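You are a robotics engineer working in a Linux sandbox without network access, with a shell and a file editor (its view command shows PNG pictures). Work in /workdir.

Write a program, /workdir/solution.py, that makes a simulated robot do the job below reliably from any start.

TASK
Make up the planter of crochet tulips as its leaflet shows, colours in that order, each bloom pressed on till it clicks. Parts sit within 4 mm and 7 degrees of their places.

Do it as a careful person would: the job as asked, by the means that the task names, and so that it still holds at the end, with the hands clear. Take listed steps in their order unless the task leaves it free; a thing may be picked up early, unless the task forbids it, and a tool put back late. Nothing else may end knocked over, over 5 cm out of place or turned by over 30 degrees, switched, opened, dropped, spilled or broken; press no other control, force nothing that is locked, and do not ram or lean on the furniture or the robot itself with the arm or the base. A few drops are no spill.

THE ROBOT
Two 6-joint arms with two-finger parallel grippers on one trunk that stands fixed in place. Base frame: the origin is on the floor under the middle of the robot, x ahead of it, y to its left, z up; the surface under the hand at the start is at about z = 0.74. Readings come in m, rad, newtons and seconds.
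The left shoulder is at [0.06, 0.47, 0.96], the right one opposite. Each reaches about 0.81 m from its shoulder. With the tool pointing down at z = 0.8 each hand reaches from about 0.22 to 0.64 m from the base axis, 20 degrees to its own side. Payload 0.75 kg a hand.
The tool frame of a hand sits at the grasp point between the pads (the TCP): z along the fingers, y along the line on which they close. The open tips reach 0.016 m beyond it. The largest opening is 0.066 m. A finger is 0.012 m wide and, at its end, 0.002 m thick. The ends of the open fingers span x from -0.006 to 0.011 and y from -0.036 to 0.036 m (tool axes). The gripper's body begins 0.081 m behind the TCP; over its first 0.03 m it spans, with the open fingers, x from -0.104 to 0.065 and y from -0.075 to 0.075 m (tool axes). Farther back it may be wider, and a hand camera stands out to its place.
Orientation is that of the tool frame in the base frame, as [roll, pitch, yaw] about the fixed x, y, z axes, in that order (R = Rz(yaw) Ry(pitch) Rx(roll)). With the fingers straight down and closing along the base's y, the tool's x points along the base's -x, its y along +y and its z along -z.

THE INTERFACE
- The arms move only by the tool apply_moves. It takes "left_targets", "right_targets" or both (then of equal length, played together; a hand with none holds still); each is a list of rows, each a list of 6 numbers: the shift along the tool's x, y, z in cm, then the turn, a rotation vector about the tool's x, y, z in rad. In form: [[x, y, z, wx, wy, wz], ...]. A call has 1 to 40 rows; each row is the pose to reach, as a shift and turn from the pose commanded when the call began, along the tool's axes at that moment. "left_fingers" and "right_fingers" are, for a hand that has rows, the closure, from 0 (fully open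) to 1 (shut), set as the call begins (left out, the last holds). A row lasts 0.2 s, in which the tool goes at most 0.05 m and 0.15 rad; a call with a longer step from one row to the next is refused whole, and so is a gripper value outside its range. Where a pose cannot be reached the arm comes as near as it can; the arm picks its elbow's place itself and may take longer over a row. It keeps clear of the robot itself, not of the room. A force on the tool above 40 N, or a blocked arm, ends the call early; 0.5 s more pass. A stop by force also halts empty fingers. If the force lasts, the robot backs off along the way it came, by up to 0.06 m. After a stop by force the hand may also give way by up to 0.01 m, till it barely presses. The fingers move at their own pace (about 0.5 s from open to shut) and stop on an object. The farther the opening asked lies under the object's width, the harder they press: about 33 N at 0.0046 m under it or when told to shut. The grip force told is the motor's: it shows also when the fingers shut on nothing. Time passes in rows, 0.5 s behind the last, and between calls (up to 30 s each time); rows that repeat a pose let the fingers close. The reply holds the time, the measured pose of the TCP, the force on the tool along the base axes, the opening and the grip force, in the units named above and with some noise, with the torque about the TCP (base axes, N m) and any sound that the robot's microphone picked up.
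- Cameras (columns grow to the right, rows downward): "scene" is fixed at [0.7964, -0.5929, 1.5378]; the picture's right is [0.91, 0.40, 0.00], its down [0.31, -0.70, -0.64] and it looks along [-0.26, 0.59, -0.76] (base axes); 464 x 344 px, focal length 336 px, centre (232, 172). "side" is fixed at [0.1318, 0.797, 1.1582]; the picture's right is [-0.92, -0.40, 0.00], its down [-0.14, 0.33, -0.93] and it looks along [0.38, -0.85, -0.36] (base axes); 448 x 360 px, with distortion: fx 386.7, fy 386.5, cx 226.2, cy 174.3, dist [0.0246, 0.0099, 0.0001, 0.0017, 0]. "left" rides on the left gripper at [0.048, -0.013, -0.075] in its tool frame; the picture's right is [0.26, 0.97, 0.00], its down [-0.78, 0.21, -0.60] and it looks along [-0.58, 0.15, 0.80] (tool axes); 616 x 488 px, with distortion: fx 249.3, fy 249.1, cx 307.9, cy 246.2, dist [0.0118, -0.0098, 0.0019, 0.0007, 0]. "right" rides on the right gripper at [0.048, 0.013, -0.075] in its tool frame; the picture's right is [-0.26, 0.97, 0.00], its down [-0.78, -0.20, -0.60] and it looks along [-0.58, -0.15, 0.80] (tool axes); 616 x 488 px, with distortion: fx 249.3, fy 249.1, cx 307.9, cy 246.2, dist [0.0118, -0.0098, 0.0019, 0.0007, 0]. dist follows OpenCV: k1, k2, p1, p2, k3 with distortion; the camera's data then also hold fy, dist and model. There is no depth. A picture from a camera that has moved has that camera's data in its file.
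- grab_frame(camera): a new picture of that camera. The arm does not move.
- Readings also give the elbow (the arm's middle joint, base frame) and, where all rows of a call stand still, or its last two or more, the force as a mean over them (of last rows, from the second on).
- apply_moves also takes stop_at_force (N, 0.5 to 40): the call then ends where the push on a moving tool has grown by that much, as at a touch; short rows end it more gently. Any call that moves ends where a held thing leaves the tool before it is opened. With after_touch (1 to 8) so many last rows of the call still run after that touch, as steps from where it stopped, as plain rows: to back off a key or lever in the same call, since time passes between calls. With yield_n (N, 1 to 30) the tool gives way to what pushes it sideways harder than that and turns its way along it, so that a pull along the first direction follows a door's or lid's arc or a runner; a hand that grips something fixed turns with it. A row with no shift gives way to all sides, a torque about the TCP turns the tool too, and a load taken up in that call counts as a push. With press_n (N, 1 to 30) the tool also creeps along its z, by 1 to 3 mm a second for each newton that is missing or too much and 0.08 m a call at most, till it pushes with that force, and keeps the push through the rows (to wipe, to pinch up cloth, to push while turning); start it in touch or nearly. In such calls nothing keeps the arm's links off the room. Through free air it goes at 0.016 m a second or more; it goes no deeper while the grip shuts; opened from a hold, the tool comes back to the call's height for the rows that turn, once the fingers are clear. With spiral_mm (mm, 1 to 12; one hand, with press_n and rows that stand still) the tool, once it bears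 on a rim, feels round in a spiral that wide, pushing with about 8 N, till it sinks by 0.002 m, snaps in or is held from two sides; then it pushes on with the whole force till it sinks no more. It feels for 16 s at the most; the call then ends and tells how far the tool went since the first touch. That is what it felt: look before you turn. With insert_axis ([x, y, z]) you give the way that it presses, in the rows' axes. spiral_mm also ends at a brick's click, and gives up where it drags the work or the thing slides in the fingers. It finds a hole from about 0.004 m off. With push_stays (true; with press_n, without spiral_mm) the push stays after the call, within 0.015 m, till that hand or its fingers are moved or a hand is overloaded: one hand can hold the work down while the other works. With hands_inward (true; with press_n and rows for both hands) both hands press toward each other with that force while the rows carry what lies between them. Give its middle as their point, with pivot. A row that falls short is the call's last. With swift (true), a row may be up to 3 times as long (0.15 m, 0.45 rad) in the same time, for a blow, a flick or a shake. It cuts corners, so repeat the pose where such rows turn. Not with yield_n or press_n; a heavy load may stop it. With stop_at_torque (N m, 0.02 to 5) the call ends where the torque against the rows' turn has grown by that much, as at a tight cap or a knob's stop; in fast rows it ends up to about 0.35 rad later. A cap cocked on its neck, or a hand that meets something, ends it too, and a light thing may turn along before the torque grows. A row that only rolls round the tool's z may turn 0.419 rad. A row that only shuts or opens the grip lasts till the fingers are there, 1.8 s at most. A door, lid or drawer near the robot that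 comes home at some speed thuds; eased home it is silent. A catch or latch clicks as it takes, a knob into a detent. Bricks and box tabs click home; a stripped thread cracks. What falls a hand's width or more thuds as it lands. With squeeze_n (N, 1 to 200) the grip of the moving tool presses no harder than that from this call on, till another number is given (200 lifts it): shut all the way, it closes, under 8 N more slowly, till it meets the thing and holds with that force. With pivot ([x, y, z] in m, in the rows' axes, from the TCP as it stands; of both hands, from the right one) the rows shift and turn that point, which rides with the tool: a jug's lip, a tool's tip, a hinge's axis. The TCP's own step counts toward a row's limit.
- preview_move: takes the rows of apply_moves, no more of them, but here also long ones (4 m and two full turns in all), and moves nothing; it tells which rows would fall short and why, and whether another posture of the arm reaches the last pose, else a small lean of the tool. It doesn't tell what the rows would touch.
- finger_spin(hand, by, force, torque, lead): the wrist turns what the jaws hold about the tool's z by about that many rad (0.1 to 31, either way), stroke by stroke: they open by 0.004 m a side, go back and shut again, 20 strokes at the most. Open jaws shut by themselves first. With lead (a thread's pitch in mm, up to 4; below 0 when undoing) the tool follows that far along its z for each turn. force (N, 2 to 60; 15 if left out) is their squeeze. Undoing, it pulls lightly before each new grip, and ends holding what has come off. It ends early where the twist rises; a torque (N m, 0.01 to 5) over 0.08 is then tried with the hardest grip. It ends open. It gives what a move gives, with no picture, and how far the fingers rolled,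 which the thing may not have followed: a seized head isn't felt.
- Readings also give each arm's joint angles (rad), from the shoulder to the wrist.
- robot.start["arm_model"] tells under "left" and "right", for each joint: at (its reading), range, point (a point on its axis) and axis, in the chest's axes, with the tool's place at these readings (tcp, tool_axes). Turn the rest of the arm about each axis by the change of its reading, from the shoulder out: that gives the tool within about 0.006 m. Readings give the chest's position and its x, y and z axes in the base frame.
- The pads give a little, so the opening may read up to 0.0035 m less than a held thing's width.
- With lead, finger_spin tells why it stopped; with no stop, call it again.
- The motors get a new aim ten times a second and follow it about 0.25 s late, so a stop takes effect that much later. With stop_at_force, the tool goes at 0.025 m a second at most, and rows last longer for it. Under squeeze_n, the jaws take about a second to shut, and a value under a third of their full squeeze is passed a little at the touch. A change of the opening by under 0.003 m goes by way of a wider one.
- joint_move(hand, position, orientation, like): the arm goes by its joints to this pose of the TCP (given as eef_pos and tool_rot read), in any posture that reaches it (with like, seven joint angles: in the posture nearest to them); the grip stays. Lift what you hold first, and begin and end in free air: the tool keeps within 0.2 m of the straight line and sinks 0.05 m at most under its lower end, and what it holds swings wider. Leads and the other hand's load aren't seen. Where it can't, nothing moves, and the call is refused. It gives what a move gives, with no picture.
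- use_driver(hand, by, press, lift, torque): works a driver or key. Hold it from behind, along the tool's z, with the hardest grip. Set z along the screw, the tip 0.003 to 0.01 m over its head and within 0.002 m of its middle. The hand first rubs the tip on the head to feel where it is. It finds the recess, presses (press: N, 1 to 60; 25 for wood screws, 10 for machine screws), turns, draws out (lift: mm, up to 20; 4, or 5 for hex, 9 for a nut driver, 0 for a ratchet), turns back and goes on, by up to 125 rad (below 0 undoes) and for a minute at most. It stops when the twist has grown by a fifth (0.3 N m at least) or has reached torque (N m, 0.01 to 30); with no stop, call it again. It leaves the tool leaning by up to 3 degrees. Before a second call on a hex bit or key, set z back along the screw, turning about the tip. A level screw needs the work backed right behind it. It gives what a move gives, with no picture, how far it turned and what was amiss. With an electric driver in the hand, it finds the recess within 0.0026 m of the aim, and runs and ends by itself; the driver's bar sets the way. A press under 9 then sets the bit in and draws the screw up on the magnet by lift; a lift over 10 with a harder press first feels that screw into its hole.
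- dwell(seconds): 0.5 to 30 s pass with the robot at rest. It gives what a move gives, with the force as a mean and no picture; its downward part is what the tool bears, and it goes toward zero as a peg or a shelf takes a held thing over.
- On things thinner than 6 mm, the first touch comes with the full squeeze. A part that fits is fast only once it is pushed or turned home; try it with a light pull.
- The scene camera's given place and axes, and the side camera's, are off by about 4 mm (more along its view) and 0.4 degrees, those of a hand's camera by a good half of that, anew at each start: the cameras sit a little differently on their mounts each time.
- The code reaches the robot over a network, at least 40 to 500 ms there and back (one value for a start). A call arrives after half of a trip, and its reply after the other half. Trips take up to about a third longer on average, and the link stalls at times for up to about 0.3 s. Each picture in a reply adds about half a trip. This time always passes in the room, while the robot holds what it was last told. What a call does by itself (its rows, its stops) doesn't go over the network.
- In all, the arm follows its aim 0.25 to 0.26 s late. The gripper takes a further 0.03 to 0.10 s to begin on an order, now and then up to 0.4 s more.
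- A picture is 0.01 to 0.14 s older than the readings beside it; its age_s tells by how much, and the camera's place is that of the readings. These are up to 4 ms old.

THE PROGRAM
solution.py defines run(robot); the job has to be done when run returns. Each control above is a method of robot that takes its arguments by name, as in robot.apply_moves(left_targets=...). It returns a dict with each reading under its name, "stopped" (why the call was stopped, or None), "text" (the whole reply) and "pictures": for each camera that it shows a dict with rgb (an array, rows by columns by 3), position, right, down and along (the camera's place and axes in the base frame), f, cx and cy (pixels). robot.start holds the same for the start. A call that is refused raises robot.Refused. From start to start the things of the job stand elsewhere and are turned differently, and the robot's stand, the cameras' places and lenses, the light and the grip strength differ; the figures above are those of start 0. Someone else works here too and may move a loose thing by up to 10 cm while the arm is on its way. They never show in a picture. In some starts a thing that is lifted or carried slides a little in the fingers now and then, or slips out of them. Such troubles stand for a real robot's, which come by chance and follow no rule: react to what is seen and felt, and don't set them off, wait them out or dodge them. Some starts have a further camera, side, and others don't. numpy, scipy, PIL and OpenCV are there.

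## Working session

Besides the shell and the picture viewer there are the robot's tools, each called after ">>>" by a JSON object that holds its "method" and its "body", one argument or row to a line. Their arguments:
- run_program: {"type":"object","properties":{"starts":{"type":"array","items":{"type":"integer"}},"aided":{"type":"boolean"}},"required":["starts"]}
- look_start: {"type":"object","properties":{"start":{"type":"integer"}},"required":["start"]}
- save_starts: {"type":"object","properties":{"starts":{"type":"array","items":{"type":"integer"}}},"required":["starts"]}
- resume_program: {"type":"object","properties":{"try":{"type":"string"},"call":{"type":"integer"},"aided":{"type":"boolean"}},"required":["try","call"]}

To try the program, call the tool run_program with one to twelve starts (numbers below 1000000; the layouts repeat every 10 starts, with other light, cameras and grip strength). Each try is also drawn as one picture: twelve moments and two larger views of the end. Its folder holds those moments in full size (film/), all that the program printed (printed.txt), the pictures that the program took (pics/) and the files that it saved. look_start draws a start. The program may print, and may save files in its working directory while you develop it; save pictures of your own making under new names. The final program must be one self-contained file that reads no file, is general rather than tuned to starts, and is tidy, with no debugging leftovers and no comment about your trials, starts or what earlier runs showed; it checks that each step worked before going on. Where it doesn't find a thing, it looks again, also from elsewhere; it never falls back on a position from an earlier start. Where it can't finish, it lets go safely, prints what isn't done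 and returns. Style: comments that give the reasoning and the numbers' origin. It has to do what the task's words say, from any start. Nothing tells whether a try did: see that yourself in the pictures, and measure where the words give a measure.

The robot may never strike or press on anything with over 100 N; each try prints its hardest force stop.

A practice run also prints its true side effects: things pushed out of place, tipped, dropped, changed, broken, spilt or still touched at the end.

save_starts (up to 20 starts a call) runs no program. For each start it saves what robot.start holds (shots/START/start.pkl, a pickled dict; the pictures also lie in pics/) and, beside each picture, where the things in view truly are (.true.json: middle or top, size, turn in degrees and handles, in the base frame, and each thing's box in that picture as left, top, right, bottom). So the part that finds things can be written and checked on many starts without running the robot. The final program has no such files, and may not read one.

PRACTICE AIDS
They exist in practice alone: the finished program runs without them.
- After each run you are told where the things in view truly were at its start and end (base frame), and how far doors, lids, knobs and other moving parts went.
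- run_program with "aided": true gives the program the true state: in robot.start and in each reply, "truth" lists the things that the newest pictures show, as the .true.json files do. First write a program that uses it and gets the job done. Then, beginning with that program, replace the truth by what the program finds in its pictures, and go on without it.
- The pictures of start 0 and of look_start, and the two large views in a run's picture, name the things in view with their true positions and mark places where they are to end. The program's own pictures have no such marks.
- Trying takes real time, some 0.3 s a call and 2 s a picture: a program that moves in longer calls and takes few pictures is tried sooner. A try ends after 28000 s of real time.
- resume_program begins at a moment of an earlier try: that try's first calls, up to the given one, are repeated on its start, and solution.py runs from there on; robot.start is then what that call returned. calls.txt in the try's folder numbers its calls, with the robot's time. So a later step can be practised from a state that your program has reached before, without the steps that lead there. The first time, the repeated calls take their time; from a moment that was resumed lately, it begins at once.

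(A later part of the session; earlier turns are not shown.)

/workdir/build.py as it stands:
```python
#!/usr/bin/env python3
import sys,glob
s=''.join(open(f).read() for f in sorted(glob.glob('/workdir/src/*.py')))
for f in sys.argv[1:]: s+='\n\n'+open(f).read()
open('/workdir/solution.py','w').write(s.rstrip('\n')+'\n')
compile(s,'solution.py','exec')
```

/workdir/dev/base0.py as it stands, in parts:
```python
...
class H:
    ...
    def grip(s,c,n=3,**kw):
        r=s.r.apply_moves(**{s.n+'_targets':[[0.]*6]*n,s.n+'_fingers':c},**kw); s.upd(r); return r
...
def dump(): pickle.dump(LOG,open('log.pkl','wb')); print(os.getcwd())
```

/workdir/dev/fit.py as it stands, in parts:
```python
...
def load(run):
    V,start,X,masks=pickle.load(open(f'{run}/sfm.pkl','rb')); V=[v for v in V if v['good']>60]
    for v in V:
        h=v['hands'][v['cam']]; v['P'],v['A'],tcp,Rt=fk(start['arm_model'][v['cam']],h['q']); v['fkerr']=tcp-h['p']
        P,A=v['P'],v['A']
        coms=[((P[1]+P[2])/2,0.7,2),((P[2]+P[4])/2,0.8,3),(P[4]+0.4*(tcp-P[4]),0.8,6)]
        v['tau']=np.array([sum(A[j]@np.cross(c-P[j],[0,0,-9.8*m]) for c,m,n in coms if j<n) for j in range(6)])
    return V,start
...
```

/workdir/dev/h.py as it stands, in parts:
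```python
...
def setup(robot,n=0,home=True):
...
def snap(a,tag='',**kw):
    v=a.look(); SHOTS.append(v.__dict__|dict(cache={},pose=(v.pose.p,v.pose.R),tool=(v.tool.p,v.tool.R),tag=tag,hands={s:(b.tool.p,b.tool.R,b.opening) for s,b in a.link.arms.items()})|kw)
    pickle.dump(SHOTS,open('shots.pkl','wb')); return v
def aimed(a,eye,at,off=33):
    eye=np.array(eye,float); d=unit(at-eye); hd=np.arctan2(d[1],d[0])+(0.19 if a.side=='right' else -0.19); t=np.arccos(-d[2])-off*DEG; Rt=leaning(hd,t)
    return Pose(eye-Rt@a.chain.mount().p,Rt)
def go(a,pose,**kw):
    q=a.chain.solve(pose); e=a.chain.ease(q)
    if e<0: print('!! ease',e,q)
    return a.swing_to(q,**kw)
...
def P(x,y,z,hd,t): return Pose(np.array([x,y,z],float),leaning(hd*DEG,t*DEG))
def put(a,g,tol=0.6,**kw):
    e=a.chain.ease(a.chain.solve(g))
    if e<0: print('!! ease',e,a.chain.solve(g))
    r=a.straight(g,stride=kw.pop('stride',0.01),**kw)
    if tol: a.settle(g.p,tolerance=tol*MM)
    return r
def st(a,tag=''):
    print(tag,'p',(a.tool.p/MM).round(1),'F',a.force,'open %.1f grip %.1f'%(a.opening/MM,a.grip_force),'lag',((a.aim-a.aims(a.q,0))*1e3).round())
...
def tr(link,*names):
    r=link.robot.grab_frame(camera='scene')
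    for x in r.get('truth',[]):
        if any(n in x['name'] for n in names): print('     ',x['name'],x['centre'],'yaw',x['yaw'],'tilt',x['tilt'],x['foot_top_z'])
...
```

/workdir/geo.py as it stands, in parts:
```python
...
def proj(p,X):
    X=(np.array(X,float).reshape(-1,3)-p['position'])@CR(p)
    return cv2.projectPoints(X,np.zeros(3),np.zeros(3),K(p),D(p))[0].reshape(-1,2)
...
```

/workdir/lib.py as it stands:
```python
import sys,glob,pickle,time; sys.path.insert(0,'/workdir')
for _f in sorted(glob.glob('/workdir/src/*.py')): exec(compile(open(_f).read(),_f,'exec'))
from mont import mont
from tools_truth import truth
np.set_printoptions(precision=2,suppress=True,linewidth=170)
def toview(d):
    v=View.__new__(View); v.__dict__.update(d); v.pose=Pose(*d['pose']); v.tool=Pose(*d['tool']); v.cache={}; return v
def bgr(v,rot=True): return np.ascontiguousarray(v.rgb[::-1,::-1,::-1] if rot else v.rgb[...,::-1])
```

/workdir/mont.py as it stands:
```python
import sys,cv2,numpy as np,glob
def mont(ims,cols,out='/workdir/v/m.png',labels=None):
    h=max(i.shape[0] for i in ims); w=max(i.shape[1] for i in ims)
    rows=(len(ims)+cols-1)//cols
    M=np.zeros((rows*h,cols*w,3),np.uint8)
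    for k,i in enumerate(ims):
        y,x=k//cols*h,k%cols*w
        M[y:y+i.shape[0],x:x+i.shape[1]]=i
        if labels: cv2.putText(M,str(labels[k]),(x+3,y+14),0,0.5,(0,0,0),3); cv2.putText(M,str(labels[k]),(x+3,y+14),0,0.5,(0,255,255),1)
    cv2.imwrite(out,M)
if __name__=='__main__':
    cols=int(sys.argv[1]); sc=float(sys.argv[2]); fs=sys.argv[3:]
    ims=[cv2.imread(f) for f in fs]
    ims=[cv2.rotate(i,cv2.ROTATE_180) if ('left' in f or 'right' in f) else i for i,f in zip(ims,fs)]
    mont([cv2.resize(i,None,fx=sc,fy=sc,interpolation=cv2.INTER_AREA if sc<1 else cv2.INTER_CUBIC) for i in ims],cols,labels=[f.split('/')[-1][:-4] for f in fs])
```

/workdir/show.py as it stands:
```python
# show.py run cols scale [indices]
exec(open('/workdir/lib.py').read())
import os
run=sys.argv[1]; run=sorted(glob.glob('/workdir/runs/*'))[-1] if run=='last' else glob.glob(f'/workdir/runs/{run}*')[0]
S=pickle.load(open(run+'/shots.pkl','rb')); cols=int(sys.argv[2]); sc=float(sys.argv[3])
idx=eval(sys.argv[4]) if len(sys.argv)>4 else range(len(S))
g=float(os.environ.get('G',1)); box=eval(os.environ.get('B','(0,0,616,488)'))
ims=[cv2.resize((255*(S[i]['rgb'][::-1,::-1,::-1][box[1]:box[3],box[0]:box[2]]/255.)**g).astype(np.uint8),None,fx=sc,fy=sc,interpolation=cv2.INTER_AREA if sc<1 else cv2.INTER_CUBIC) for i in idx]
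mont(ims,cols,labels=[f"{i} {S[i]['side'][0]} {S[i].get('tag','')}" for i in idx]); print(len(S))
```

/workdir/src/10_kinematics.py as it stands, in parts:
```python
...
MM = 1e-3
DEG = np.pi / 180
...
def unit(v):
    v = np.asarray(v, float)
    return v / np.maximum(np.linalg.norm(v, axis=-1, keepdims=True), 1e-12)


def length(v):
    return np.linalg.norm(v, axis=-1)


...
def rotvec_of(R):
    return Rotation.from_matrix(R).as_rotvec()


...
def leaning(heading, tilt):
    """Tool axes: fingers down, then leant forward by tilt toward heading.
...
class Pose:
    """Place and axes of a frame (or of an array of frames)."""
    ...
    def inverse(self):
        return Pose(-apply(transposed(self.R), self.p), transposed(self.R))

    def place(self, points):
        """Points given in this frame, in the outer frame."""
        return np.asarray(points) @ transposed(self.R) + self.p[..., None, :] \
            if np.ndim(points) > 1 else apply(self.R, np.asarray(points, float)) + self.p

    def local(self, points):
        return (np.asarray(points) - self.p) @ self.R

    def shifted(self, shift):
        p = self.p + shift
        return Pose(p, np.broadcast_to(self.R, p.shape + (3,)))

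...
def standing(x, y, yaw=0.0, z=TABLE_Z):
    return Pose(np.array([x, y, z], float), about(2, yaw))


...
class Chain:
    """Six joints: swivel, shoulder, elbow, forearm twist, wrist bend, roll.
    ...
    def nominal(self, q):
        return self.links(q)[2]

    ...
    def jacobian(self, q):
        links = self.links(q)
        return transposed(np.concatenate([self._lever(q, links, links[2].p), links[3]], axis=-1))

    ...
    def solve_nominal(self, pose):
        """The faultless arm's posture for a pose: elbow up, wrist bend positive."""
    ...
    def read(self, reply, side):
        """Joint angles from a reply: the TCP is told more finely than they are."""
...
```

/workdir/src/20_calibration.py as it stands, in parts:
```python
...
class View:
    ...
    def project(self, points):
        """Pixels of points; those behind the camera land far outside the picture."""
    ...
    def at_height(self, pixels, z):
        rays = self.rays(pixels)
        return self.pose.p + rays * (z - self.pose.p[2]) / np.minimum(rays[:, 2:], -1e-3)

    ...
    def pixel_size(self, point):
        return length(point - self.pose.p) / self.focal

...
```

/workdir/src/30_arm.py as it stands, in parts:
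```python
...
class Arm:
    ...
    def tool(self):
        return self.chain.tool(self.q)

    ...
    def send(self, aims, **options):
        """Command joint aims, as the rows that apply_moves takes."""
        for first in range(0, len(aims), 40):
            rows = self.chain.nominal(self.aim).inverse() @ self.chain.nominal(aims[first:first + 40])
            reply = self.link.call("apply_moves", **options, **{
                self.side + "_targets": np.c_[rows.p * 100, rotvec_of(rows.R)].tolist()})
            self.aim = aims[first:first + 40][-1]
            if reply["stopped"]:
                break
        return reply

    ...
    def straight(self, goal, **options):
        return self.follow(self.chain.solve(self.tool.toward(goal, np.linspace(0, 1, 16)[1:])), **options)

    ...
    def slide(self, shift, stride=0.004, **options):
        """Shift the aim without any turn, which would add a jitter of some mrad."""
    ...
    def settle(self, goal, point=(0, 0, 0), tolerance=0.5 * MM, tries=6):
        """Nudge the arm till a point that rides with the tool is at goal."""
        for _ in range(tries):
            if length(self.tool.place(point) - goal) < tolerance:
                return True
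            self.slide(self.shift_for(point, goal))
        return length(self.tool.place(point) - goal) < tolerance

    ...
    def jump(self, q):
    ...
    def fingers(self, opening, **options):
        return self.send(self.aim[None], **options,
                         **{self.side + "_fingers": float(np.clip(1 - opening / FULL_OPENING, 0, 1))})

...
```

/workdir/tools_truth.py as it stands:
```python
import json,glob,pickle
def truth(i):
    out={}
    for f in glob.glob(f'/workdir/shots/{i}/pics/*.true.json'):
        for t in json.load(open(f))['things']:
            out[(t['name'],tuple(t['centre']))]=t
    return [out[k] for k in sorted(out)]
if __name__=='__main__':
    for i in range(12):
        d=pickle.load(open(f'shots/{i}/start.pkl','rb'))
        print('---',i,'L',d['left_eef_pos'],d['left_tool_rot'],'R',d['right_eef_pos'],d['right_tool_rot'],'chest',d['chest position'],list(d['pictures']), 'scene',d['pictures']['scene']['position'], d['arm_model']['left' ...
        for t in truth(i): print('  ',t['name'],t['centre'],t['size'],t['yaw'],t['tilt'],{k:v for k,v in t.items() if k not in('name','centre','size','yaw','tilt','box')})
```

>>> {"method": "run_program", "body": {
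  "starts": [0],
  "aided": true
}}

```text
start 0: the program crashed; ended at 52 s after 31 calls; force stops 0; side effects: tulip planter is still touched; picture: runs/015_start0/film.png
truly, at the start (base frame, m): clay planter middle [0.561, -0.029, 0.763], turned -94.0 degrees; soil pad middle [0.449, -0.032, 0.766], turned -95.0 degrees; tulip stem middle [0.484, 0.173, 0.814], turned -87.0 degrees; leaf pair middle [0.385, 0.372, 0.776], turned 102.0 degrees; tulip stem middle [0.524, 0.174, 0.814], turned -87.0 degrees; leaf pair middle [0.629, 0.311, 0.776], turned 122.0 degrees; tulip stem middle [0.57, 0.175, 0.814], turned -87.0 degrees; leaf pair middle [0.752, 0.285, 0.776], turned -144.0 degrees; tulip stem middle [0.608, 0.178, 0.814], turned -87.0 degrees; leaf pair middle [0.435, 0.265, 0.776], turned -83.0 degrees; tulip stem middle [0.651, 0.177, 0.814], turned -87.0 degrees; leaf pair middle [0.543, 0.359, 0.776], turned -13.0 degrees; crochet toadstool middle [0.364, 0.159, 0.769], turned 75.0 degrees; tulip bloom middle [0.646, -0.225, 0.76], turned 17.0 degrees; tulip bloom middle [0.481, -0.249, 0.76], turned 111.0 degrees; tulip bloom middle [0.545, -0.308, 0.76], turned 111.0 degrees
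truly, at the end (base frame, m): clay planter middle [0.565, -0.024, 0.763], turned -95.0 degrees; soil pad middle [0.567, -0.02, 0.793], turned -95.0 degrees; tulip stem middle [0.484, 0.173, 0.814], turned -87.0 degrees; leaf pair middle [0.385, 0.372, 0.776], turned 102.0 degrees; tulip stem middle [0.524, 0.174, 0.814], turned -87.0 degrees; leaf pair middle [0.629, 0.311, 0.776], turned 122.0 degrees; tulip stem middle [0.57, 0.175, 0.814], turned -87.0 degrees; leaf pair middle [0.752, 0.285, 0.776], turned -144.0 degrees; tulip stem middle [0.608, 0.178, 0.814], turned -87.0 degrees; leaf pair middle [0.435, 0.265, 0.776], turned -83.0 degrees; tulip stem middle [0.651, 0.177, 0.814], turned -87.0 degrees; leaf pair middle [0.543, 0.359, 0.776], turned -13.0 degrees; crochet toadstool middle [0.364, 0.159, 0.769], turned 75.0 degrees; tulip bloom middle [0.646, -0.225, 0.76], turned 17.0 degrees; tulip bloom middle [0.481, -0.249, 0.76], turned 111.0 degrees; tulip bloom middle [0.545, -0.308, 0.76], turned 111.0 degrees
 p [559.6 -57.1 829.3] F [-0.1 -1.6  2. ] open 57.8 grip 19.7 lag [  3.  14.  14.   1.  -6. -10.]
h25 p [560.3 -57.3 819.8] F [ 0.1 -0.1  3.8] open 57.8 grip 20.6 lag [-3. 19. 16.  0. -6. -8.]
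h15 p [560.1 -57.4 815. ] F [ 5.7  1.3 12.1] open 57.8 grip 20.5 lag [  5.  33.  14.  -6. -13.  -2.]
h8 p [562.5 -54.5 814.7] F [-0.7 -5.1 20.2] open 57.8 grip 20.4 lag [  7.  53.  19. -16. -14.  -8.]
h3 p [564.3 -52.6 812.3] F [ 2.9 -1.6 26.1] open 58.3 grip 21.9 lag [ 10.  71.  33. -25. -14. -11.]
h-2 p [565.2 -51.5 810.6] F [ 3.  -2.5 35.6] open 58.7 grip 20.6 lag [ 13.  92.  42. -35.  -8.  -7.]
      clay planter [0.565, -0.024, 0.763] yaw -95.0 tilt 0 [0.74, 0.786]
      soil pad [0.567, -0.02, 0.793] yaw -95.0 tilt 8 [0.748, 0.838]
open p [565.9 -52.4 808.2] F [ 0.7  -2.76 30.54] open 65.7 grip 0.0 lag [ 14.  89.  40. -38.  -2.  -7.]
      clay planter [0.565, -0.024, 0.763] yaw -95.0 tilt 0 [0.74, 0.786]
      soil pad [0.567, -0.02, 0.793] yaw -95.0 tilt 8 [0.748, 0.838]
Traceback (most recent call last):
  File "solution.py", line 683, in run
    put(R,g.shifted([0,0,0.08]),tol=0); snap(L,'left'); snap(R); tr(link,'pad','planter')
    ~~~^^^^^^^^^^^^^^^^^^^^^^^^^^^^^^^
  File "solution.py", line 652, in put
    r=a.straight(g,stride=kw.pop('stride',0.01),**kw)
  File "solution.py", line 544, in straight
    return self.follow(self.chain.solve(self.tool.toward(goal, np.linspace(0, 1, 16)[1:])), **options)
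           ~~~~~~~~~~~^^^^^^^^^^^^^^^^^^^^^^^^^^^^^^^^^^^^^^^^^^^^^^^^^^^^^^^^^^^^^^^^^^^^^^^^^^^^^^^^
  File "solution.py", line 536, in follow
    reply = self.send(np.vstack([aims, aims[-1], aims[-1]] + [self.aims(path[-1], 0)] * relax), **options)
  File "solution.py", line 514, in send
    reply = self.link.call("apply_moves", **options, **{
  File "solution.py", line 664, in _logged
    r=_call(self,name,**k); s=sounds(r)
  File "solution.py", line 609, in call
    reply = getattr(self.robot, name)(**arguments)
Refused: row 1 steps farther than a row can; nothing moved
```

```bash
cd /workdir && python3 show.py last 4 0.75
```

```text
6
```

View /workdir/v/m.png

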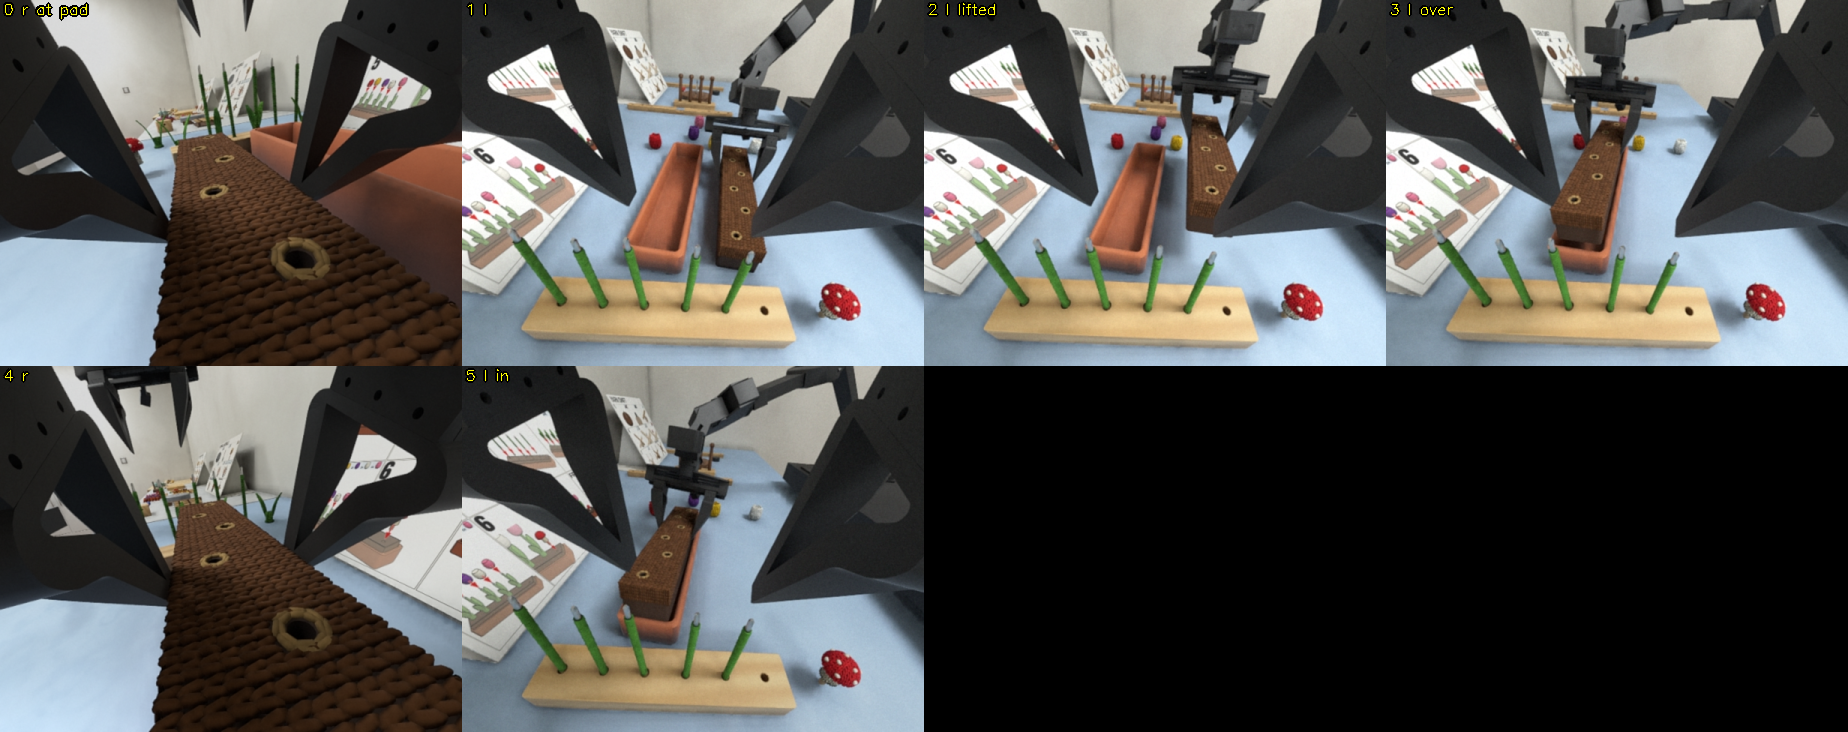

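```bash
cd /workdir && head -14 runs/015_start0/printed.txt; B="(130,60,400,400)" G=0.7 python3 show.py last 3 2.2 "[1,3,5]"
```

```text
grip p [447.  -61.3 790.7] F [-0.61 -0.33 -0.25] open 57.8 grip 20.4 lag [-0. -0.  2. -0. -0. -1.]
      soil pad [0.449, -0.032, 0.766] yaw -95.0 tilt 0 [0.74, 0.792]
lifted p [447.2 -64.2 866.6] F [ 2.5  1.6 -2.6] open 57.8 grip 19.6 lag [ 4. -2. -3. -1.  3.  2.]
      soil pad [0.449, -0.035, 0.842] yaw -95.0 tilt 0 [0.815, 0.868]
over p [559.2 -58.  845.5] F [-7.3 -5.1 -1.5] open 57.8 grip 19.8 lag [ 3.  4. -9. -0.  1.  3.]
      clay planter [0.561, -0.029, 0.763] yaw -94.0 tilt 0 [0.74, 0.786]
      soil pad [0.561, -0.029, 0.821] yaw -94.0 tilt 0 [0.794, 0.847]
h45 p [560.5 -57.8 839. ] F [5.6 3.7 0.2] open 57.8 grip 20.3 lag [  3.   3.  11.   5.  -3. -10.]
h35 p [559.6 -57.1 829.3] F [-0.1 -1.6  2. ] open 57.8 grip 19.7 lag [  3.  14.  14.   1.  -6. -10.]
h25 p [560.3 -57.3 819.8] F [ 0.1 -0.1  3.8] open 57.8 grip 20.6 lag [-3. 19. 16.  0. -6. -8.]
h15 p [560.1 -57.4 815. ] F [ 5.7  1.3 12.1] open 57.8 grip 20.5 lag [  5.  33.  14.  -6. -13.  -2.]
h8 p [562.5 -54.5 814.7] F [-0.7 -5.1 20.2] open 57.8 grip 20.4 lag [  7.  53.  19. -16. -14.  -8.]
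h3 p [564.3 -52.6 812.3] F [ 2.9 -1.6 26.1] open 58.3 grip 21.9 lag [ 10.  71.  33. -25. -14. -11.]
h-2 p [565.2 -51.5 810.6] F [ 3.  -2.5 35.6] open 58.7 grip 20.6 lag [ 13.  92.  42. -35.  -8.  -7.]
6
```

View /workdir/v/m.png

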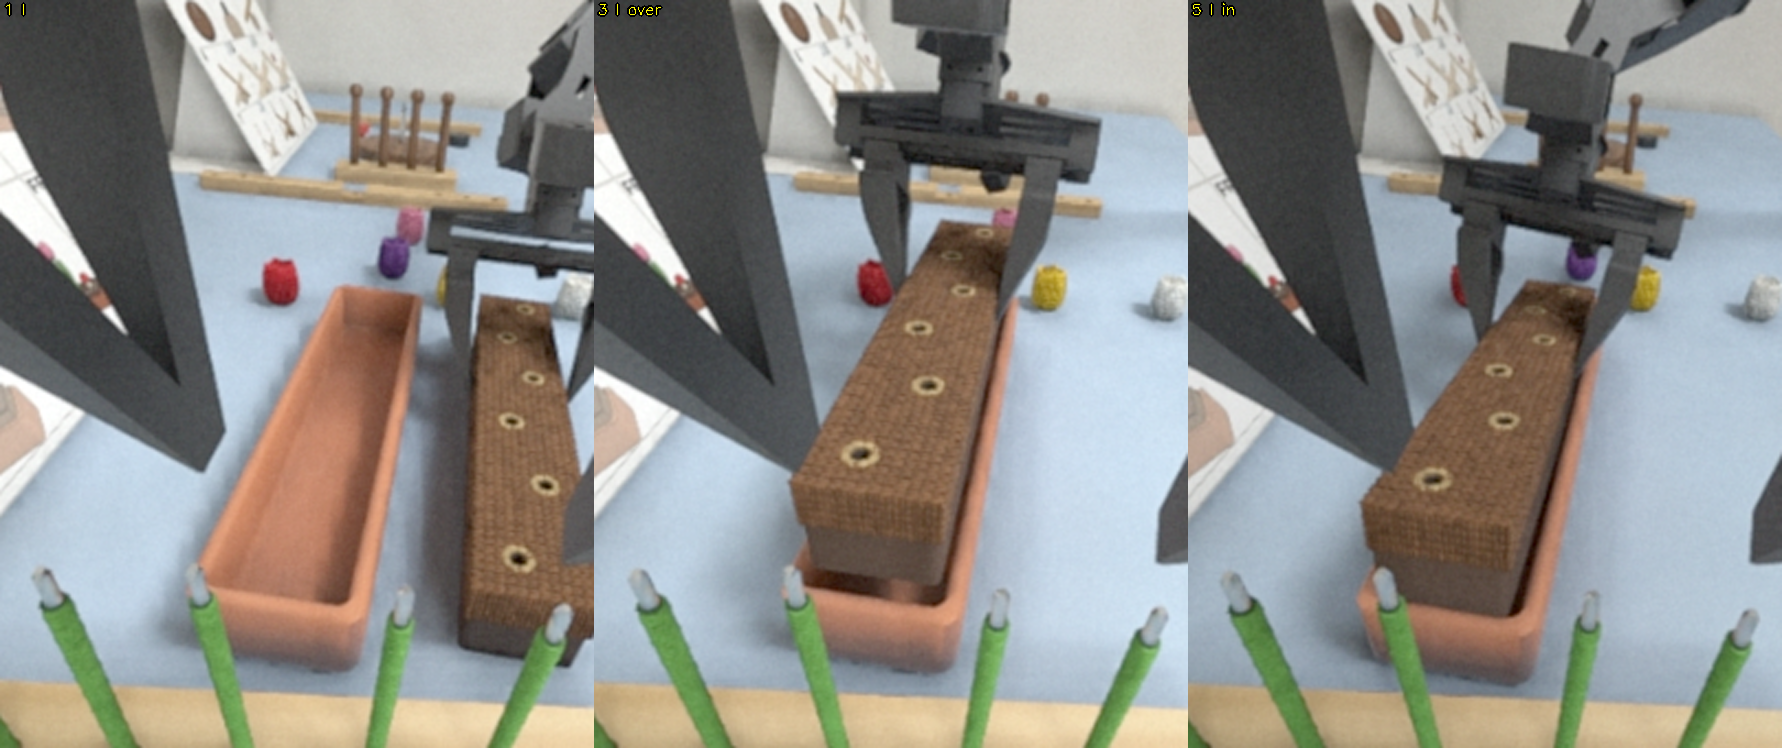

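```bash
cd /workdir && cat > dev/t6.py <<'E'
exec(open('/workdir/lib.py').read())
a0,log=pickle.load(open('runs/010_start0/log.pkl','rb')); ch=Chain(pickle.load(open('shots/0/start.pkl','rb')),'left')
K=np.array([l[0] for l in log]); Q=np.array([l[1] for l in log]); A=a0+K[:,None]*1e-3; T=ch.nominal(A); r=Rotation.from_matrix(T.R)
way=np.sign(np.gradient(K.astype(float)))
def rq(x,s): return np.round(x/s)*s
C={'none':lambda s:r}
for o in('xyz','zyx','XYZ','zyz'): C['euler '+o]=lambda s,o=o:Rotation.from_euler(o,rq(r.as_euler(o),s))
C['rotvec']=lambda s:Rotation.from_rotvec(rq(r.as_rotvec(),s)); C['quat']=lambda s:Rotation.from_quat(rq(r.as_quat(),s)); C['mat']=lambda s:Rotation.from_matrix(rq(T.R,s))
def axes(s,i,j):
    M=rq(T.R,s); a=unit(M[...,i]); b=unit(M[...,j]-a*(a*M[...,j]).sum(1,keepdims=True)); R=np.zeros_like(M); R[...,i]=a; R[...,j]=b; k=3-i-j; R[...,k]=np.cross(R[...,(k+1)%3],R[...,(k+2)%3]); return Rotation.from_matrix(R)
for i,j in((2,0),(2,1),(0,1)): C['axes%d%d'%(i,j)]=lambda s,i=i,j=j:axes(s,i,j)
res=[]
for n,f in C.items():
    for s in(0.005,0.5*DEG,0.01,1*DEG,0.02):
        q=ch.solve_nominal(Pose(T.p,f(s).as_matrix())); d=(Q-q)[:,3:]*1e3; X=np.c_[np.ones(len(K)),way]; d=d-X@np.linalg.lstsq(X,d,rcond=None)[0]
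        res.append((d.std(),n,round(s,4),d.std(0)))
for x in sorted(res,key=lambda x:x[0])[:8]: print(x)
E
python3 dev/t6.py
```

```text
(np.float64(3.8067018327043174), 'none', 0.005, array([4.1 , 3.73, 3.57]))
(np.float64(3.8067018327043174), 'none', 0.0087, array([4.1 , 3.73, 3.57]))
(np.float64(3.8067018327043174), 'none', 0.01, array([4.1 , 3.73, 3.57]))
(np.float64(3.8067018327043174), 'none', 0.0175, array([4.1 , 3.73, 3.57]))
(np.float64(3.8067018327043174), 'none', 0.02, array([4.1 , 3.73, 3.57]))
(np.float64(4.203304367950943), 'mat', 0.005, array([4.59, 3.92, 4.07]))
(np.float64(4.347129276194807), 'euler zyx', 0.005, array([4.6 , 4.22, 4.21]))
(np.float64(4.3471292761948215), 'euler XYZ', 0.005, array([4.6 , 4.22, 4.21]))
```

```bash
cd /workdir && cat > dev/t6.py <<'E'
exec(open('/workdir/lib.py').read())
a0,log=pickle.load(open('runs/010_start0/log.pkl','rb')); ch=Chain(pickle.load(open('shots/0/start.pkl','rb')),'left')
K=np.array([l[0] for l in log]); Q=np.array([l[1] for l in log]); A=a0+K[:,None]*1e-3; T=ch.nominal(A); r=Rotation.from_matrix(T.R)
way=np.sign(np.gradient(K.astype(float)))
Ji=np.linalg.inv(ch.jacobian(a0))[:,3:]
X=np.c_[np.ones(len(K)),way]; proj=lambda d:d-X@np.linalg.lstsq(X,d,rcond=None)[0]
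obs=proj((Q-A)[:,3:])
E=obs@np.linalg.inv(Ji[3:]).T  # orientation error, base axes
W=rotvec_of(T.R@T.R[0].T)
for name,B in(('base',np.eye(3)),('tool',T.R[0])):
    e=E@B; w=W@B; print(name,'per step',w[1]*1e3,'std',e.std(0)*1e3)
    for ax in range(3):
        best=[]
        for s in np.arange(0.004,0.025,0.0001):
            for ph in np.arange(0,1,0.05):
                m=proj((np.round(w[:,ax]/s+ph)*s-w[:,ax])[:,None])[:,0]; best.append((np.corrcoef(m,e[:,ax])[0,1],s,ph))
        print('  ',ax,np.array(max(best)).round(4).tolist())
print(np.c_[K,E@T.R[0]*1e3].round().astype(int)[24:73].T)
E
python3 dev/t6.py
```

```text
base per step [ 3.05  1.45 -0.07] std [2.83 2.65 2.25]
   0 [0.349, 0.0235, 0.4]
   1 [0.3359, 0.0133, 0.9]
   2 [0.4029, 0.0074, 0.95]
tool per step [-1.57  2.84  0.93] std [2.23 2.4  3.06]
   0 [0.4606, 0.0226, 0.1]
   1 [0.3127, 0.0206, 0.55]
   2 [0.3963, 0.0154, 0.05]
[[ 24  23  22  21  20  19  18  17  16  15  14  13  12  11  10   9   8   7   6   5   4   3   2   1   0  -1  -2  -3  -4  -5  -6  -7  -8  -9 -10 -11 -12 -13 -14 -15 -16
  -17 -18 -19 -20 -21 -22 -23 -24]
 [  4   5   4   3   2   1   1   0   1   0   0  -2  -2  -4  -4  -4  -4   5   0  -1   0  -1  -1   0   1  -1   4   3  -1   3   0   3   2   1  -1  -2  -3   0  -1   0   0
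    0  -2  -2   3   0  -2  -3  -1]
 [ -1  -1   0   0  -4  -2   0   0  -3  -2  -5  -6  -3  -1  -4  -3  -2   0  -1  -1  -1   1   1   1   3   6   1   2  -1   0   1   0   0   2   0   1   2   0   2  -2  -1
   -1   2   5   4   2   4   2   4]
 [ -7  -7  -5  -3   1   3   2   0   0  -1   0   0   1  -1   0   0   3  -2   2   4   4   5   2   2   0   1  -3  -1  -2   1   3  -1   0   2  -1   0  -2  -6  -4  -1   0
    1   2   2  -1   2   2   0   4]]
```

```bash
cd /workdir && python3 - <<'E'
s=open('src/30_arm.py').read()
s=s.replace('''        for first in range(0, len(aims), 40):
            rows''','''        lead_in = int(np.abs(aims[0] - self.aim).max() / 0.03)
        aims = np.vstack([np.linspace(self.aim, aims[0], lead_in + 2)[1:-1], aims])
        for first in range(0, len(aims), 40):
            rows''')
open('src/30_arm.py','w').write(s)
E
cat >> dev/h.py <<'E'
FL=[]
def flog(a,r):
    FL.append(dict(q=a.q,aim=a.aim,rest=a.aims(a.q,0),J=a.chain.jacobian(a.q),W=np.r_[a.force,r[a.side+'_torque']])); pickle.dump(FL,open('fl.pkl','wb'))
def err(a,g): return np.r_[(a.tool.p-g.p)/MM,rotvec_of(a.tool.R@g.R.T)*1e3].round(1)
E
cat > dev/e9.py <<'E'
def run(robot):
    link,L,R=setup(robot)
    go(L,aimed(L,[0.53,0.25,0.99],np.array([0.53,-0.0,0.78])))
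    pad=standing(0.449,-0.032,85*DEG); pl=standing(0.561,-0.029,86*DEG)
    G=P(-0.03,0,0.055,0,30)
    g=pad@G; go(R,g.shifted([0,0,0.06])); put(R,g)
    R.fingers(0,squeeze_n=30); st(R,'grip'); G=pad.inverse()@R.tool
    put(R,g.shifted([0,0,0.08]),tol=0)
    g=pl@G; put(R,g.shifted([0,0,0.08]),tol=0)
    for k in range(8):
        put(R,g.shifted([0,0,0.062]),tol=0,stride=0.006); put(R,g.shifted([0,0,0.050]),tol=0,stride=0.004,relax=False); e=err(R,g.shifted([0,0,.05])); print(e)
        if length(e[:2])<1 and abs(e[5])<3: break
    for h in (42,34,26):
        R.slide(np.array([0,0,-8*MM])); print(h,err(R,g.shifted([0,0,h*MM])),R.force)
    snap(L,'in'); tr(link,'pad','planter'); c=R.tool
    for d in ([1,0,0],[0,1,0]):
        d=pl.R@np.array(d,float)
        for s in (3,3,3,3,-3,-3,-3,-3,-3,-3,-3,-3,3,3,3,3):
            r=R.slide(d*s*MM); print('%.1f'%((R.tool.p-g.p)@d/MM),end=' ')
        print()
    for k in range(10):
        r=R.slide(np.array([0,0,-6*MM])); flog(R,r); print(err(R,g),R.force)
        if R.force[2]>20: break
    snap(L,'in'); tr(link,'pad','planter')
    R.straight(R.tool); R.fingers(0.066); st(R,'open'); tr(link,'pad','planter')
    put(R,g.shifted([0,0,0.08]),tol=0); snap(L,'left'); snap(R); tr(link,'pad','planter')
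E
./build.py dev/h.py dev/e9.py
```

```text
(no output)
```

>>> {"method": "run_program", "body": {
  "starts": [0],
  "aided": true
}}

```text
start 0: the program ran to its end; ended at 118 s after 72 calls; force stops 0; side effects: none; picture: runs/016_start0/film.png
truly, at the start (base frame, m): clay planter middle [0.561, -0.029, 0.763], turned -94.0 degrees; soil pad middle [0.449, -0.032, 0.766], turned -95.0 degrees; tulip stem middle [0.484, 0.173, 0.814], turned -87.0 degrees; leaf pair middle [0.385, 0.372, 0.776], turned 102.0 degrees; tulip stem middle [0.524, 0.174, 0.814], turned -87.0 degrees; leaf pair middle [0.629, 0.311, 0.776], turned 122.0 degrees; tulip stem middle [0.57, 0.175, 0.814], turned -87.0 degrees; leaf pair middle [0.752, 0.285, 0.776], turned -144.0 degrees; tulip stem middle [0.608, 0.178, 0.814], turned -87.0 degrees; leaf pair middle [0.435, 0.265, 0.776], turned -83.0 degrees; tulip stem middle [0.651, 0.177, 0.814], turned -87.0 degrees; leaf pair middle [0.543, 0.359, 0.776], turned -13.0 degrees; crochet toadstool middle [0.364, 0.159, 0.769], turned 75.0 degrees; tulip bloom middle [0.646, -0.225, 0.76], turned 17.0 degrees; tulip bloom middle [0.481, -0.249, 0.76], turned 111.0 degrees; tulip bloom middle [0.545, -0.308, 0.76], turned 111.0 degrees
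truly, at the end (base frame, m): clay planter middle [0.566, -0.024, 0.763], turned -94.0 degrees; soil pad middle [0.567, -0.023, 0.774], turned -95.0 degrees; tulip stem middle [0.484, 0.173, 0.814], turned -87.0 degrees; leaf pair middle [0.385, 0.372, 0.776], turned 102.0 degrees; tulip stem middle [0.524, 0.174, 0.814], turned -87.0 degrees; leaf pair middle [0.629, 0.311, 0.776], turned 122.0 degrees; tulip stem middle [0.57, 0.175, 0.814], turned -87.0 degrees; leaf pair middle [0.752, 0.285, 0.776], turned -144.0 degrees; tulip stem middle [0.608, 0.178, 0.814], turned -87.0 degrees; leaf pair middle [0.435, 0.265, 0.776], turned -83.0 degrees; tulip stem middle [0.651, 0.177, 0.814], turned -87.0 degrees; leaf pair middle [0.543, 0.359, 0.776], turned -13.0 degrees; crochet toadstool middle [0.364, 0.159, 0.769], turned 75.0 degrees; tulip bloom middle [0.646, -0.225, 0.76], turned 17.0 degrees; tulip bloom middle [0.481, -0.249, 0.76], turned 111.0 degrees; tulip bloom middle [0.545, -0.308, 0.76], turned 111.0 degrees
grip p [446.5 -63.2 795. ] F [ 5.55  5.28 -0.44] open 57.7 grip 33.0 lag [-2. -8.  7. -0. -0. -6.]
[ 0.1 -0.8 -0.  -2.8  0.4 -5.4]
[-0.2 -0.6  0.7  0.3 -2.2 -1.8]
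42 [ 0.2 -0.4  1.4  0.1 -2.8 -2.5] [-0.5 -0.2 -0.1]
34 [ 0.4 -0.4  1.3  2.3 -5.7 -2.8] [2.  1.6 1. ]
26 [ 0.3 -0.5  1.4  1.5 -3.3 -3.9] [1.3 0.3 2.7]
      clay planter [0.561, -0.029, 0.763] yaw -94.0 tilt 0 [0.74, 0.786]
      soil pad [0.561, -0.029, 0.793] yaw -94.0 tilt 0 [0.767, 0.819]
-0.7 1.6 2.2 3.7 3.7 2.8 1.3 -0.1 -1.1 -2.8 -5.0 -6.4 -6.9 -6.9 -5.1 -4.0 
3.4 5.4 6.5 8.9 9.4 7.5 6.3 4.3 2.9 0.9 -1.1 -3.9 -3.7 -2.7 -1.3 1.4 
[-1.6 -1.4 10.6 -6.4  7.7 -1.8] [ 6.4  4.3 -2.2]
[-0.9 -0.9 10.5 -2.4  6.1 -5.4] [7.  3.4 2.7]
[-0.3 -0.5 10.6  3.6  3.5 -6.1] [2.5 0.1 7.1]
[ 0.6  0.7 10.8 11.  -2.1 -6.4] [ 2.2 -1.7  9.6]
[ 1.3  1.4 10.8 16.5 -4.8 -7.5] [-6.2 -5.9 11.6]
[ 2.3  1.9 10.8 23.3 -7.6 -8.9] [-6.6 -5.3 16.5]
[  4.2   3.3  11.   32.5 -14.7 -11. ] [-13.5 -10.8  19.6]
[  5.5   4.5  11.1  39.3 -19.2 -12.8] [-7.5 -7.4 23. ]
      clay planter [0.566, -0.024, 0.763] yaw -94.0 tilt 0 [0.74, 0.786]
      soil pad [0.566, -0.024, 0.778] yaw -95.0 tilt 2 [0.748, 0.808]
open p [563.7 -56.3 806.6] F [-5.05 -3.6   0.57] open 66.0 grip 0.1 lag [  1.  -1.   4.   0. -11.   1.]
      clay planter [0.566, -0.024, 0.763] yaw -94.0 tilt 0 [0.74, 0.786]
      soil pad [0.567, -0.023, 0.774] yaw -95.0 tilt 0 [0.748, 0.8]
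      clay planter [0.566, -0.024, 0.763] yaw -94.0 tilt 0 [0.74, 0.786]
      soil pad [0.567, -0.023, 0.774] yaw -95.0 tilt 0 [0.748, 0.8]
```

```bash
cd /workdir && head -24 $(ls -d runs/* | tail -1)/printed.txt;  B="(130,60,400,400)" G=0.7 python3 show.py last 3 1.8 "[0,1,2]"
```

```text
grip p [446.5 -63.2 795. ] F [ 5.55  5.28 -0.44] open 57.7 grip 33.0 lag [-2. -8.  7. -0. -0. -6.]
[ 0.1 -0.8 -0.  -2.8  0.4 -5.4]
[-0.2 -0.6  0.7  0.3 -2.2 -1.8]
42 [ 0.2 -0.4  1.4  0.1 -2.8 -2.5] [-0.5 -0.2 -0.1]
34 [ 0.4 -0.4  1.3  2.3 -5.7 -2.8] [2.  1.6 1. ]
26 [ 0.3 -0.5  1.4  1.5 -3.3 -3.9] [1.3 0.3 2.7]
      clay planter [0.561, -0.029, 0.763] yaw -94.0 tilt 0 [0.74, 0.786]
      soil pad [0.561, -0.029, 0.793] yaw -94.0 tilt 0 [0.767, 0.819]
-0.7 1.6 2.2 3.7 3.7 2.8 1.3 -0.1 -1.1 -2.8 -5.0 -6.4 -6.9 -6.9 -5.1 -4.0 
3.4 5.4 6.5 8.9 9.4 7.5 6.3 4.3 2.9 0.9 -1.1 -3.9 -3.7 -2.7 -1.3 1.4 
[-1.6 -1.4 10.6 -6.4  7.7 -1.8] [ 6.4  4.3 -2.2]
[-0.9 -0.9 10.5 -2.4  6.1 -5.4] [7.  3.4 2.7]
[-0.3 -0.5 10.6  3.6  3.5 -6.1] [2.5 0.1 7.1]
[ 0.6  0.7 10.8 11.  -2.1 -6.4] [ 2.2 -1.7  9.6]
[ 1.3  1.4 10.8 16.5 -4.8 -7.5] [-6.2 -5.9 11.6]
[ 2.3  1.9 10.8 23.3 -7.6 -8.9] [-6.6 -5.3 16.5]
[  4.2   3.3  11.   32.5 -14.7 -11. ] [-13.5 -10.8  19.6]
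[  5.5   4.5  11.1  39.3 -19.2 -12.8] [-7.5 -7.4 23. ]
      clay planter [0.566, -0.024, 0.763] yaw -94.0 tilt 0 [0.74, 0.786]
      soil pad [0.566, -0.024, 0.778] yaw -95.0 tilt 2 [0.748, 0.808]
open p [563.7 -56.3 806.6] F [-5.05 -3.6   0.57] open 66.0 grip 0.1 lag [  1.  -1.   4.   0. -11.   1.]
      clay planter [0.566, -0.024, 0.763] yaw -94.0 tilt 0 [0.74, 0.786]
      soil pad [0.567, -0.023, 0.774] yaw -95.0 tilt 0 [0.748, 0.8]
      clay planter [0.566, -0.024, 0.763] yaw -94.0 tilt 0 [0.74, 0.786]
4
```

View /workdir/v/m.png

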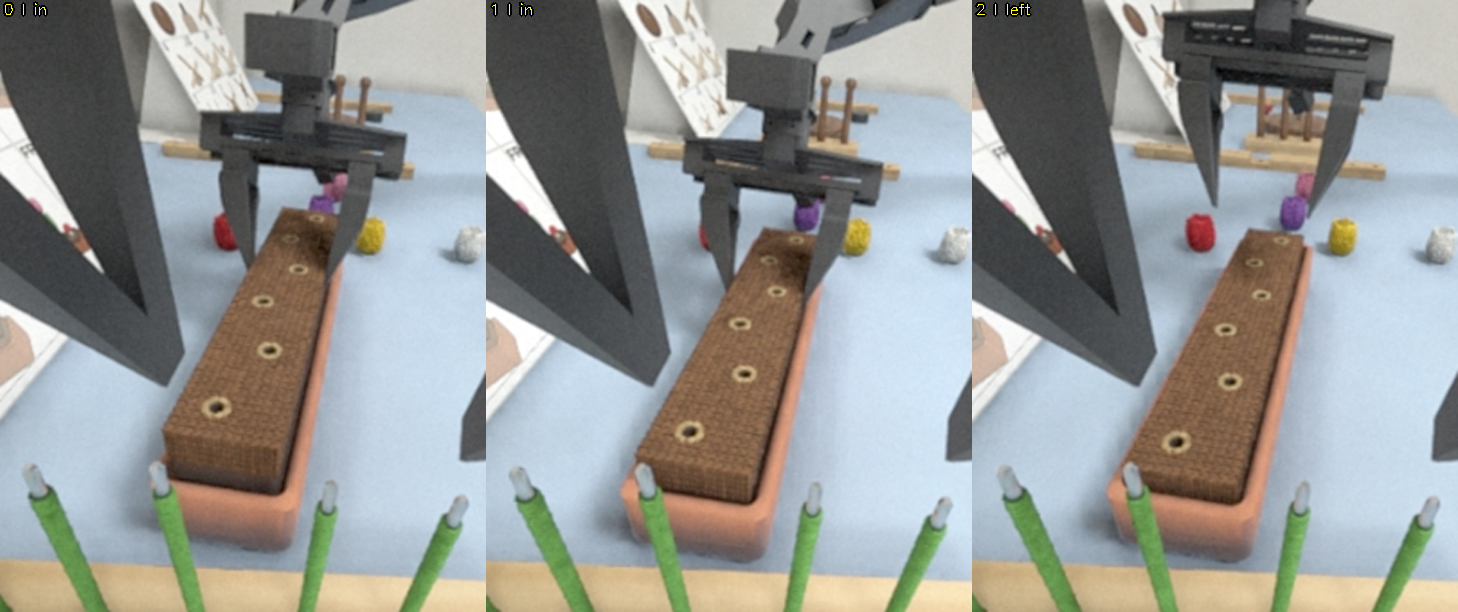

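```bash
cd /workdir
cat >> dev/h.py <<'E'
def resync(a): a.jump(a.q.copy())
def darkspot(v,guess,rad=0.008):
    u=v.project(guess); r=int(rad/v.pixel_size(guess))+2; x,y=u.round().astype(int)
    g=cv2.GaussianBlur(v.rgb[...,0].astype(np.float32),(0,0),.7); w=g[y-r:y+r+1,x-r:x+r+1]
    m=w<w.min()+0.25*(np.percentile(w,95)-w.min()); l,n=ndimage.label(m); k=np.bincount(l.ravel())[1:].argmax()+1
    return np.array(ndimage.center_of_mass(l==k))[::-1]+[x-r,y-r]
def hole(a,guess,eye):
    go(a,aimed(a,eye,guess,40)); v=snap(a,'hole'); p=v.at_height([darkspot(v,guess)],guess[2])[0]; print('hole',p/MM); return p
E
cat > dev/e10.py <<'E'
def run(robot):
    link,L,R=setup(robot)
    pad=standing(0.567,-0.023,-95*DEG,0.800); h=pad.place([-0.125,0.008,0])
    h=hole(L,h,h+[-0.04,0.04,0.17])
    go(R,aimed(R,[0.50,-0.05,0.90],h+[0,0,0.04]))
    g=P(0.484,0.173,0.856,-90,50); g=Pose(g.place([-0.002,0,-0.007]),g.R); L.fingers(0.022)
    back=g.shifted(-0.04*g.R[:,2]); go(L,back.shifted([0,0,0.08])); put(L,back,tol=0); put(L,g); snap(L,'at stem')
    L.fingers(0,squeeze_n=200); st(L,'grip'); snap(L,'gripped'); tr(link,'stem')
    tip=L.tool.local([0.484,0.173,0.746]); print('tip',tip/MM)
    for k in range(1,4):
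        r=put(L,g.shifted([0,0,0.02*k]),tol=0,stride=0.005); st(L,'up')
    put(L,g.shifted([0,0,0.1]),tol=0)
    Rt=leaning(-50*DEG,50*DEG); over=Pose(h+[0,0,0.006]-Rt@tip,Rt)
    put(L,over.shifted([0,0,0.04]),tol=0); put(L,over,tol=0); L.settle(h+[0,0,0.006],tip); snap(L,'over'); snap(R,'over')
    go(R,aimed(R,[0.44,0.03,0.87],h+[0,0,0.04])); snap(R,'over'); tr(link,'stem')
    pickle.dump((h,tip),open('/workdir/dev/state.pkl','wb'))
E
./build.py dev/h.py dev/e10.py
```

```text
(no output)
```

>>> {"method": "resume_program", "body": {
  "try": "runs/016_start0",
  "call": 72,
  "aided": true
}}

```text
start 0: the program ran to its end; ended at 184 s after 31 calls; force stops 0; side effects: tulip stem1 is still touched; picture: runs/017_start0/film.png
truly, at the start (base frame, m): clay planter middle [0.561, -0.029, 0.763], turned -94.0 degrees; soil pad middle [0.449, -0.032, 0.766], turned -95.0 degrees; tulip stem middle [0.484, 0.173, 0.814], turned -87.0 degrees; leaf pair middle [0.385, 0.372, 0.776], turned 102.0 degrees; tulip stem middle [0.524, 0.174, 0.814], turned -87.0 degrees; leaf pair middle [0.629, 0.311, 0.776], turned 122.0 degrees; tulip stem middle [0.57, 0.175, 0.814], turned -87.0 degrees; leaf pair middle [0.752, 0.285, 0.776], turned -144.0 degrees; tulip stem middle [0.608, 0.178, 0.814], turned -87.0 degrees; leaf pair middle [0.435, 0.265, 0.776], turned -83.0 degrees; tulip stem middle [0.651, 0.177, 0.814], turned -87.0 degrees; leaf pair middle [0.543, 0.359, 0.776], turned -13.0 degrees; crochet toadstool middle [0.364, 0.159, 0.769], turned 75.0 degrees; tulip bloom middle [0.646, -0.225, 0.76], turned 17.0 degrees; tulip bloom middle [0.481, -0.249, 0.76], turned 111.0 degrees; tulip bloom middle [0.545, -0.308, 0.76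], turned 111.0 degrees
truly, at the end (base frame, m): clay planter middle [0.566, -0.024, 0.763], turned -94.0 degrees; soil pad middle [0.567, -0.023, 0.774], turned -95.0 degrees; tulip stem middle [0.586, 0.102, 0.873], turned -52.0 degrees; leaf pair middle [0.385, 0.372, 0.776], turned 102.0 degrees; tulip stem middle [0.524, 0.171, 0.813], turned -87.0 degrees; leaf pair middle [0.629, 0.311, 0.776], turned 122.0 degrees; tulip stem middle [0.571, 0.174, 0.813], turned -88.0 degrees; leaf pair middle [0.752, 0.285, 0.776], turned -144.0 degrees; tulip stem middle [0.611, 0.178, 0.814], turned -88.0 degrees; leaf pair middle [0.435, 0.265, 0.776], turned -83.0 degrees; tulip stem middle [0.655, 0.181, 0.814], turned -87.0 degrees; leaf pair middle [0.543, 0.359, 0.776], turned -13.0 degrees; crochet toadstool middle [0.364, 0.159, 0.769], turned 75.0 degrees; tulip bloom middle [0.646, -0.225, 0.76], turned 17.0 degrees; tulip bloom middle [0.481, -0.249, 0.76], turned 111.0 degrees; tulip bloom middle [0.545, -0.308, 0.76], turned 111.0 degrees
!! ease -0.2519332421626096 [-0.63  1.22  0.2   0.13  2.06  0.35]
hole [589.42  98.63 800.  ]
grip p [484.5 177.  863.3] F [ 0.7   0.11 -1.89] open 4.9 grip 33.2 lag [ -4. -12.  -0.  -4.  -2.   1.]
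      tulip stem [0.484, 0.176, 0.814] yaw -92.0 tilt 4 [0.746, 0.882]
      tulip stem [0.524, 0.172, 0.813] yaw -88.0 tilt 4 [0.746, 0.881]
      tulip stem [0.571, 0.174, 0.813] yaw -88.0 tilt 3 [0.746, 0.881]
      tulip stem [0.611, 0.178, 0.814] yaw -88.0 tilt 0 [0.746, 0.881]
      tulip stem [0.655, 0.18, 0.814] yaw -88.0 tilt 2 [0.746, 0.881]
tip [86.85  1.03 79.01]
up p [483.3 177.3 882.7] F [ 0.2  0.2 -0.4] open 4.8 grip 33.3 lag [-0.  0.  1. -3. -3.  4.]
up p [485.8 176.1 904.3] F [ 3.  -0.9 -0.1] open 4.8 grip 33.5 lag [ 0.  0.  3.  2.  1. -2.]
up p [485.4 176.6 923.2] F [ 0.7  0.2 -1.1] open 4.8 grip 33.4 lag [ 0. -0.  2.  0.  1. -1.]
      tulip stem [0.586, 0.102, 0.873] yaw -52.0 tilt 4 [0.806, 0.941]
      tulip stem [0.524, 0.171, 0.813] yaw -87.0 tilt 4 [0.746, 0.881]
      tulip stem [0.571, 0.174, 0.813] yaw -88.0 tilt 3 [0.746, 0.881]
      tulip stem [0.611, 0.178, 0.814] yaw -88.0 tilt 0 [0.746, 0.881]
      tulip stem [0.655, 0.181, 0.814] yaw -87.0 tilt 2 [0.746, 0.881]
```

```bash
cd /workdir && G=0.8 python3 show.py last 3 1
```

```text
6
```

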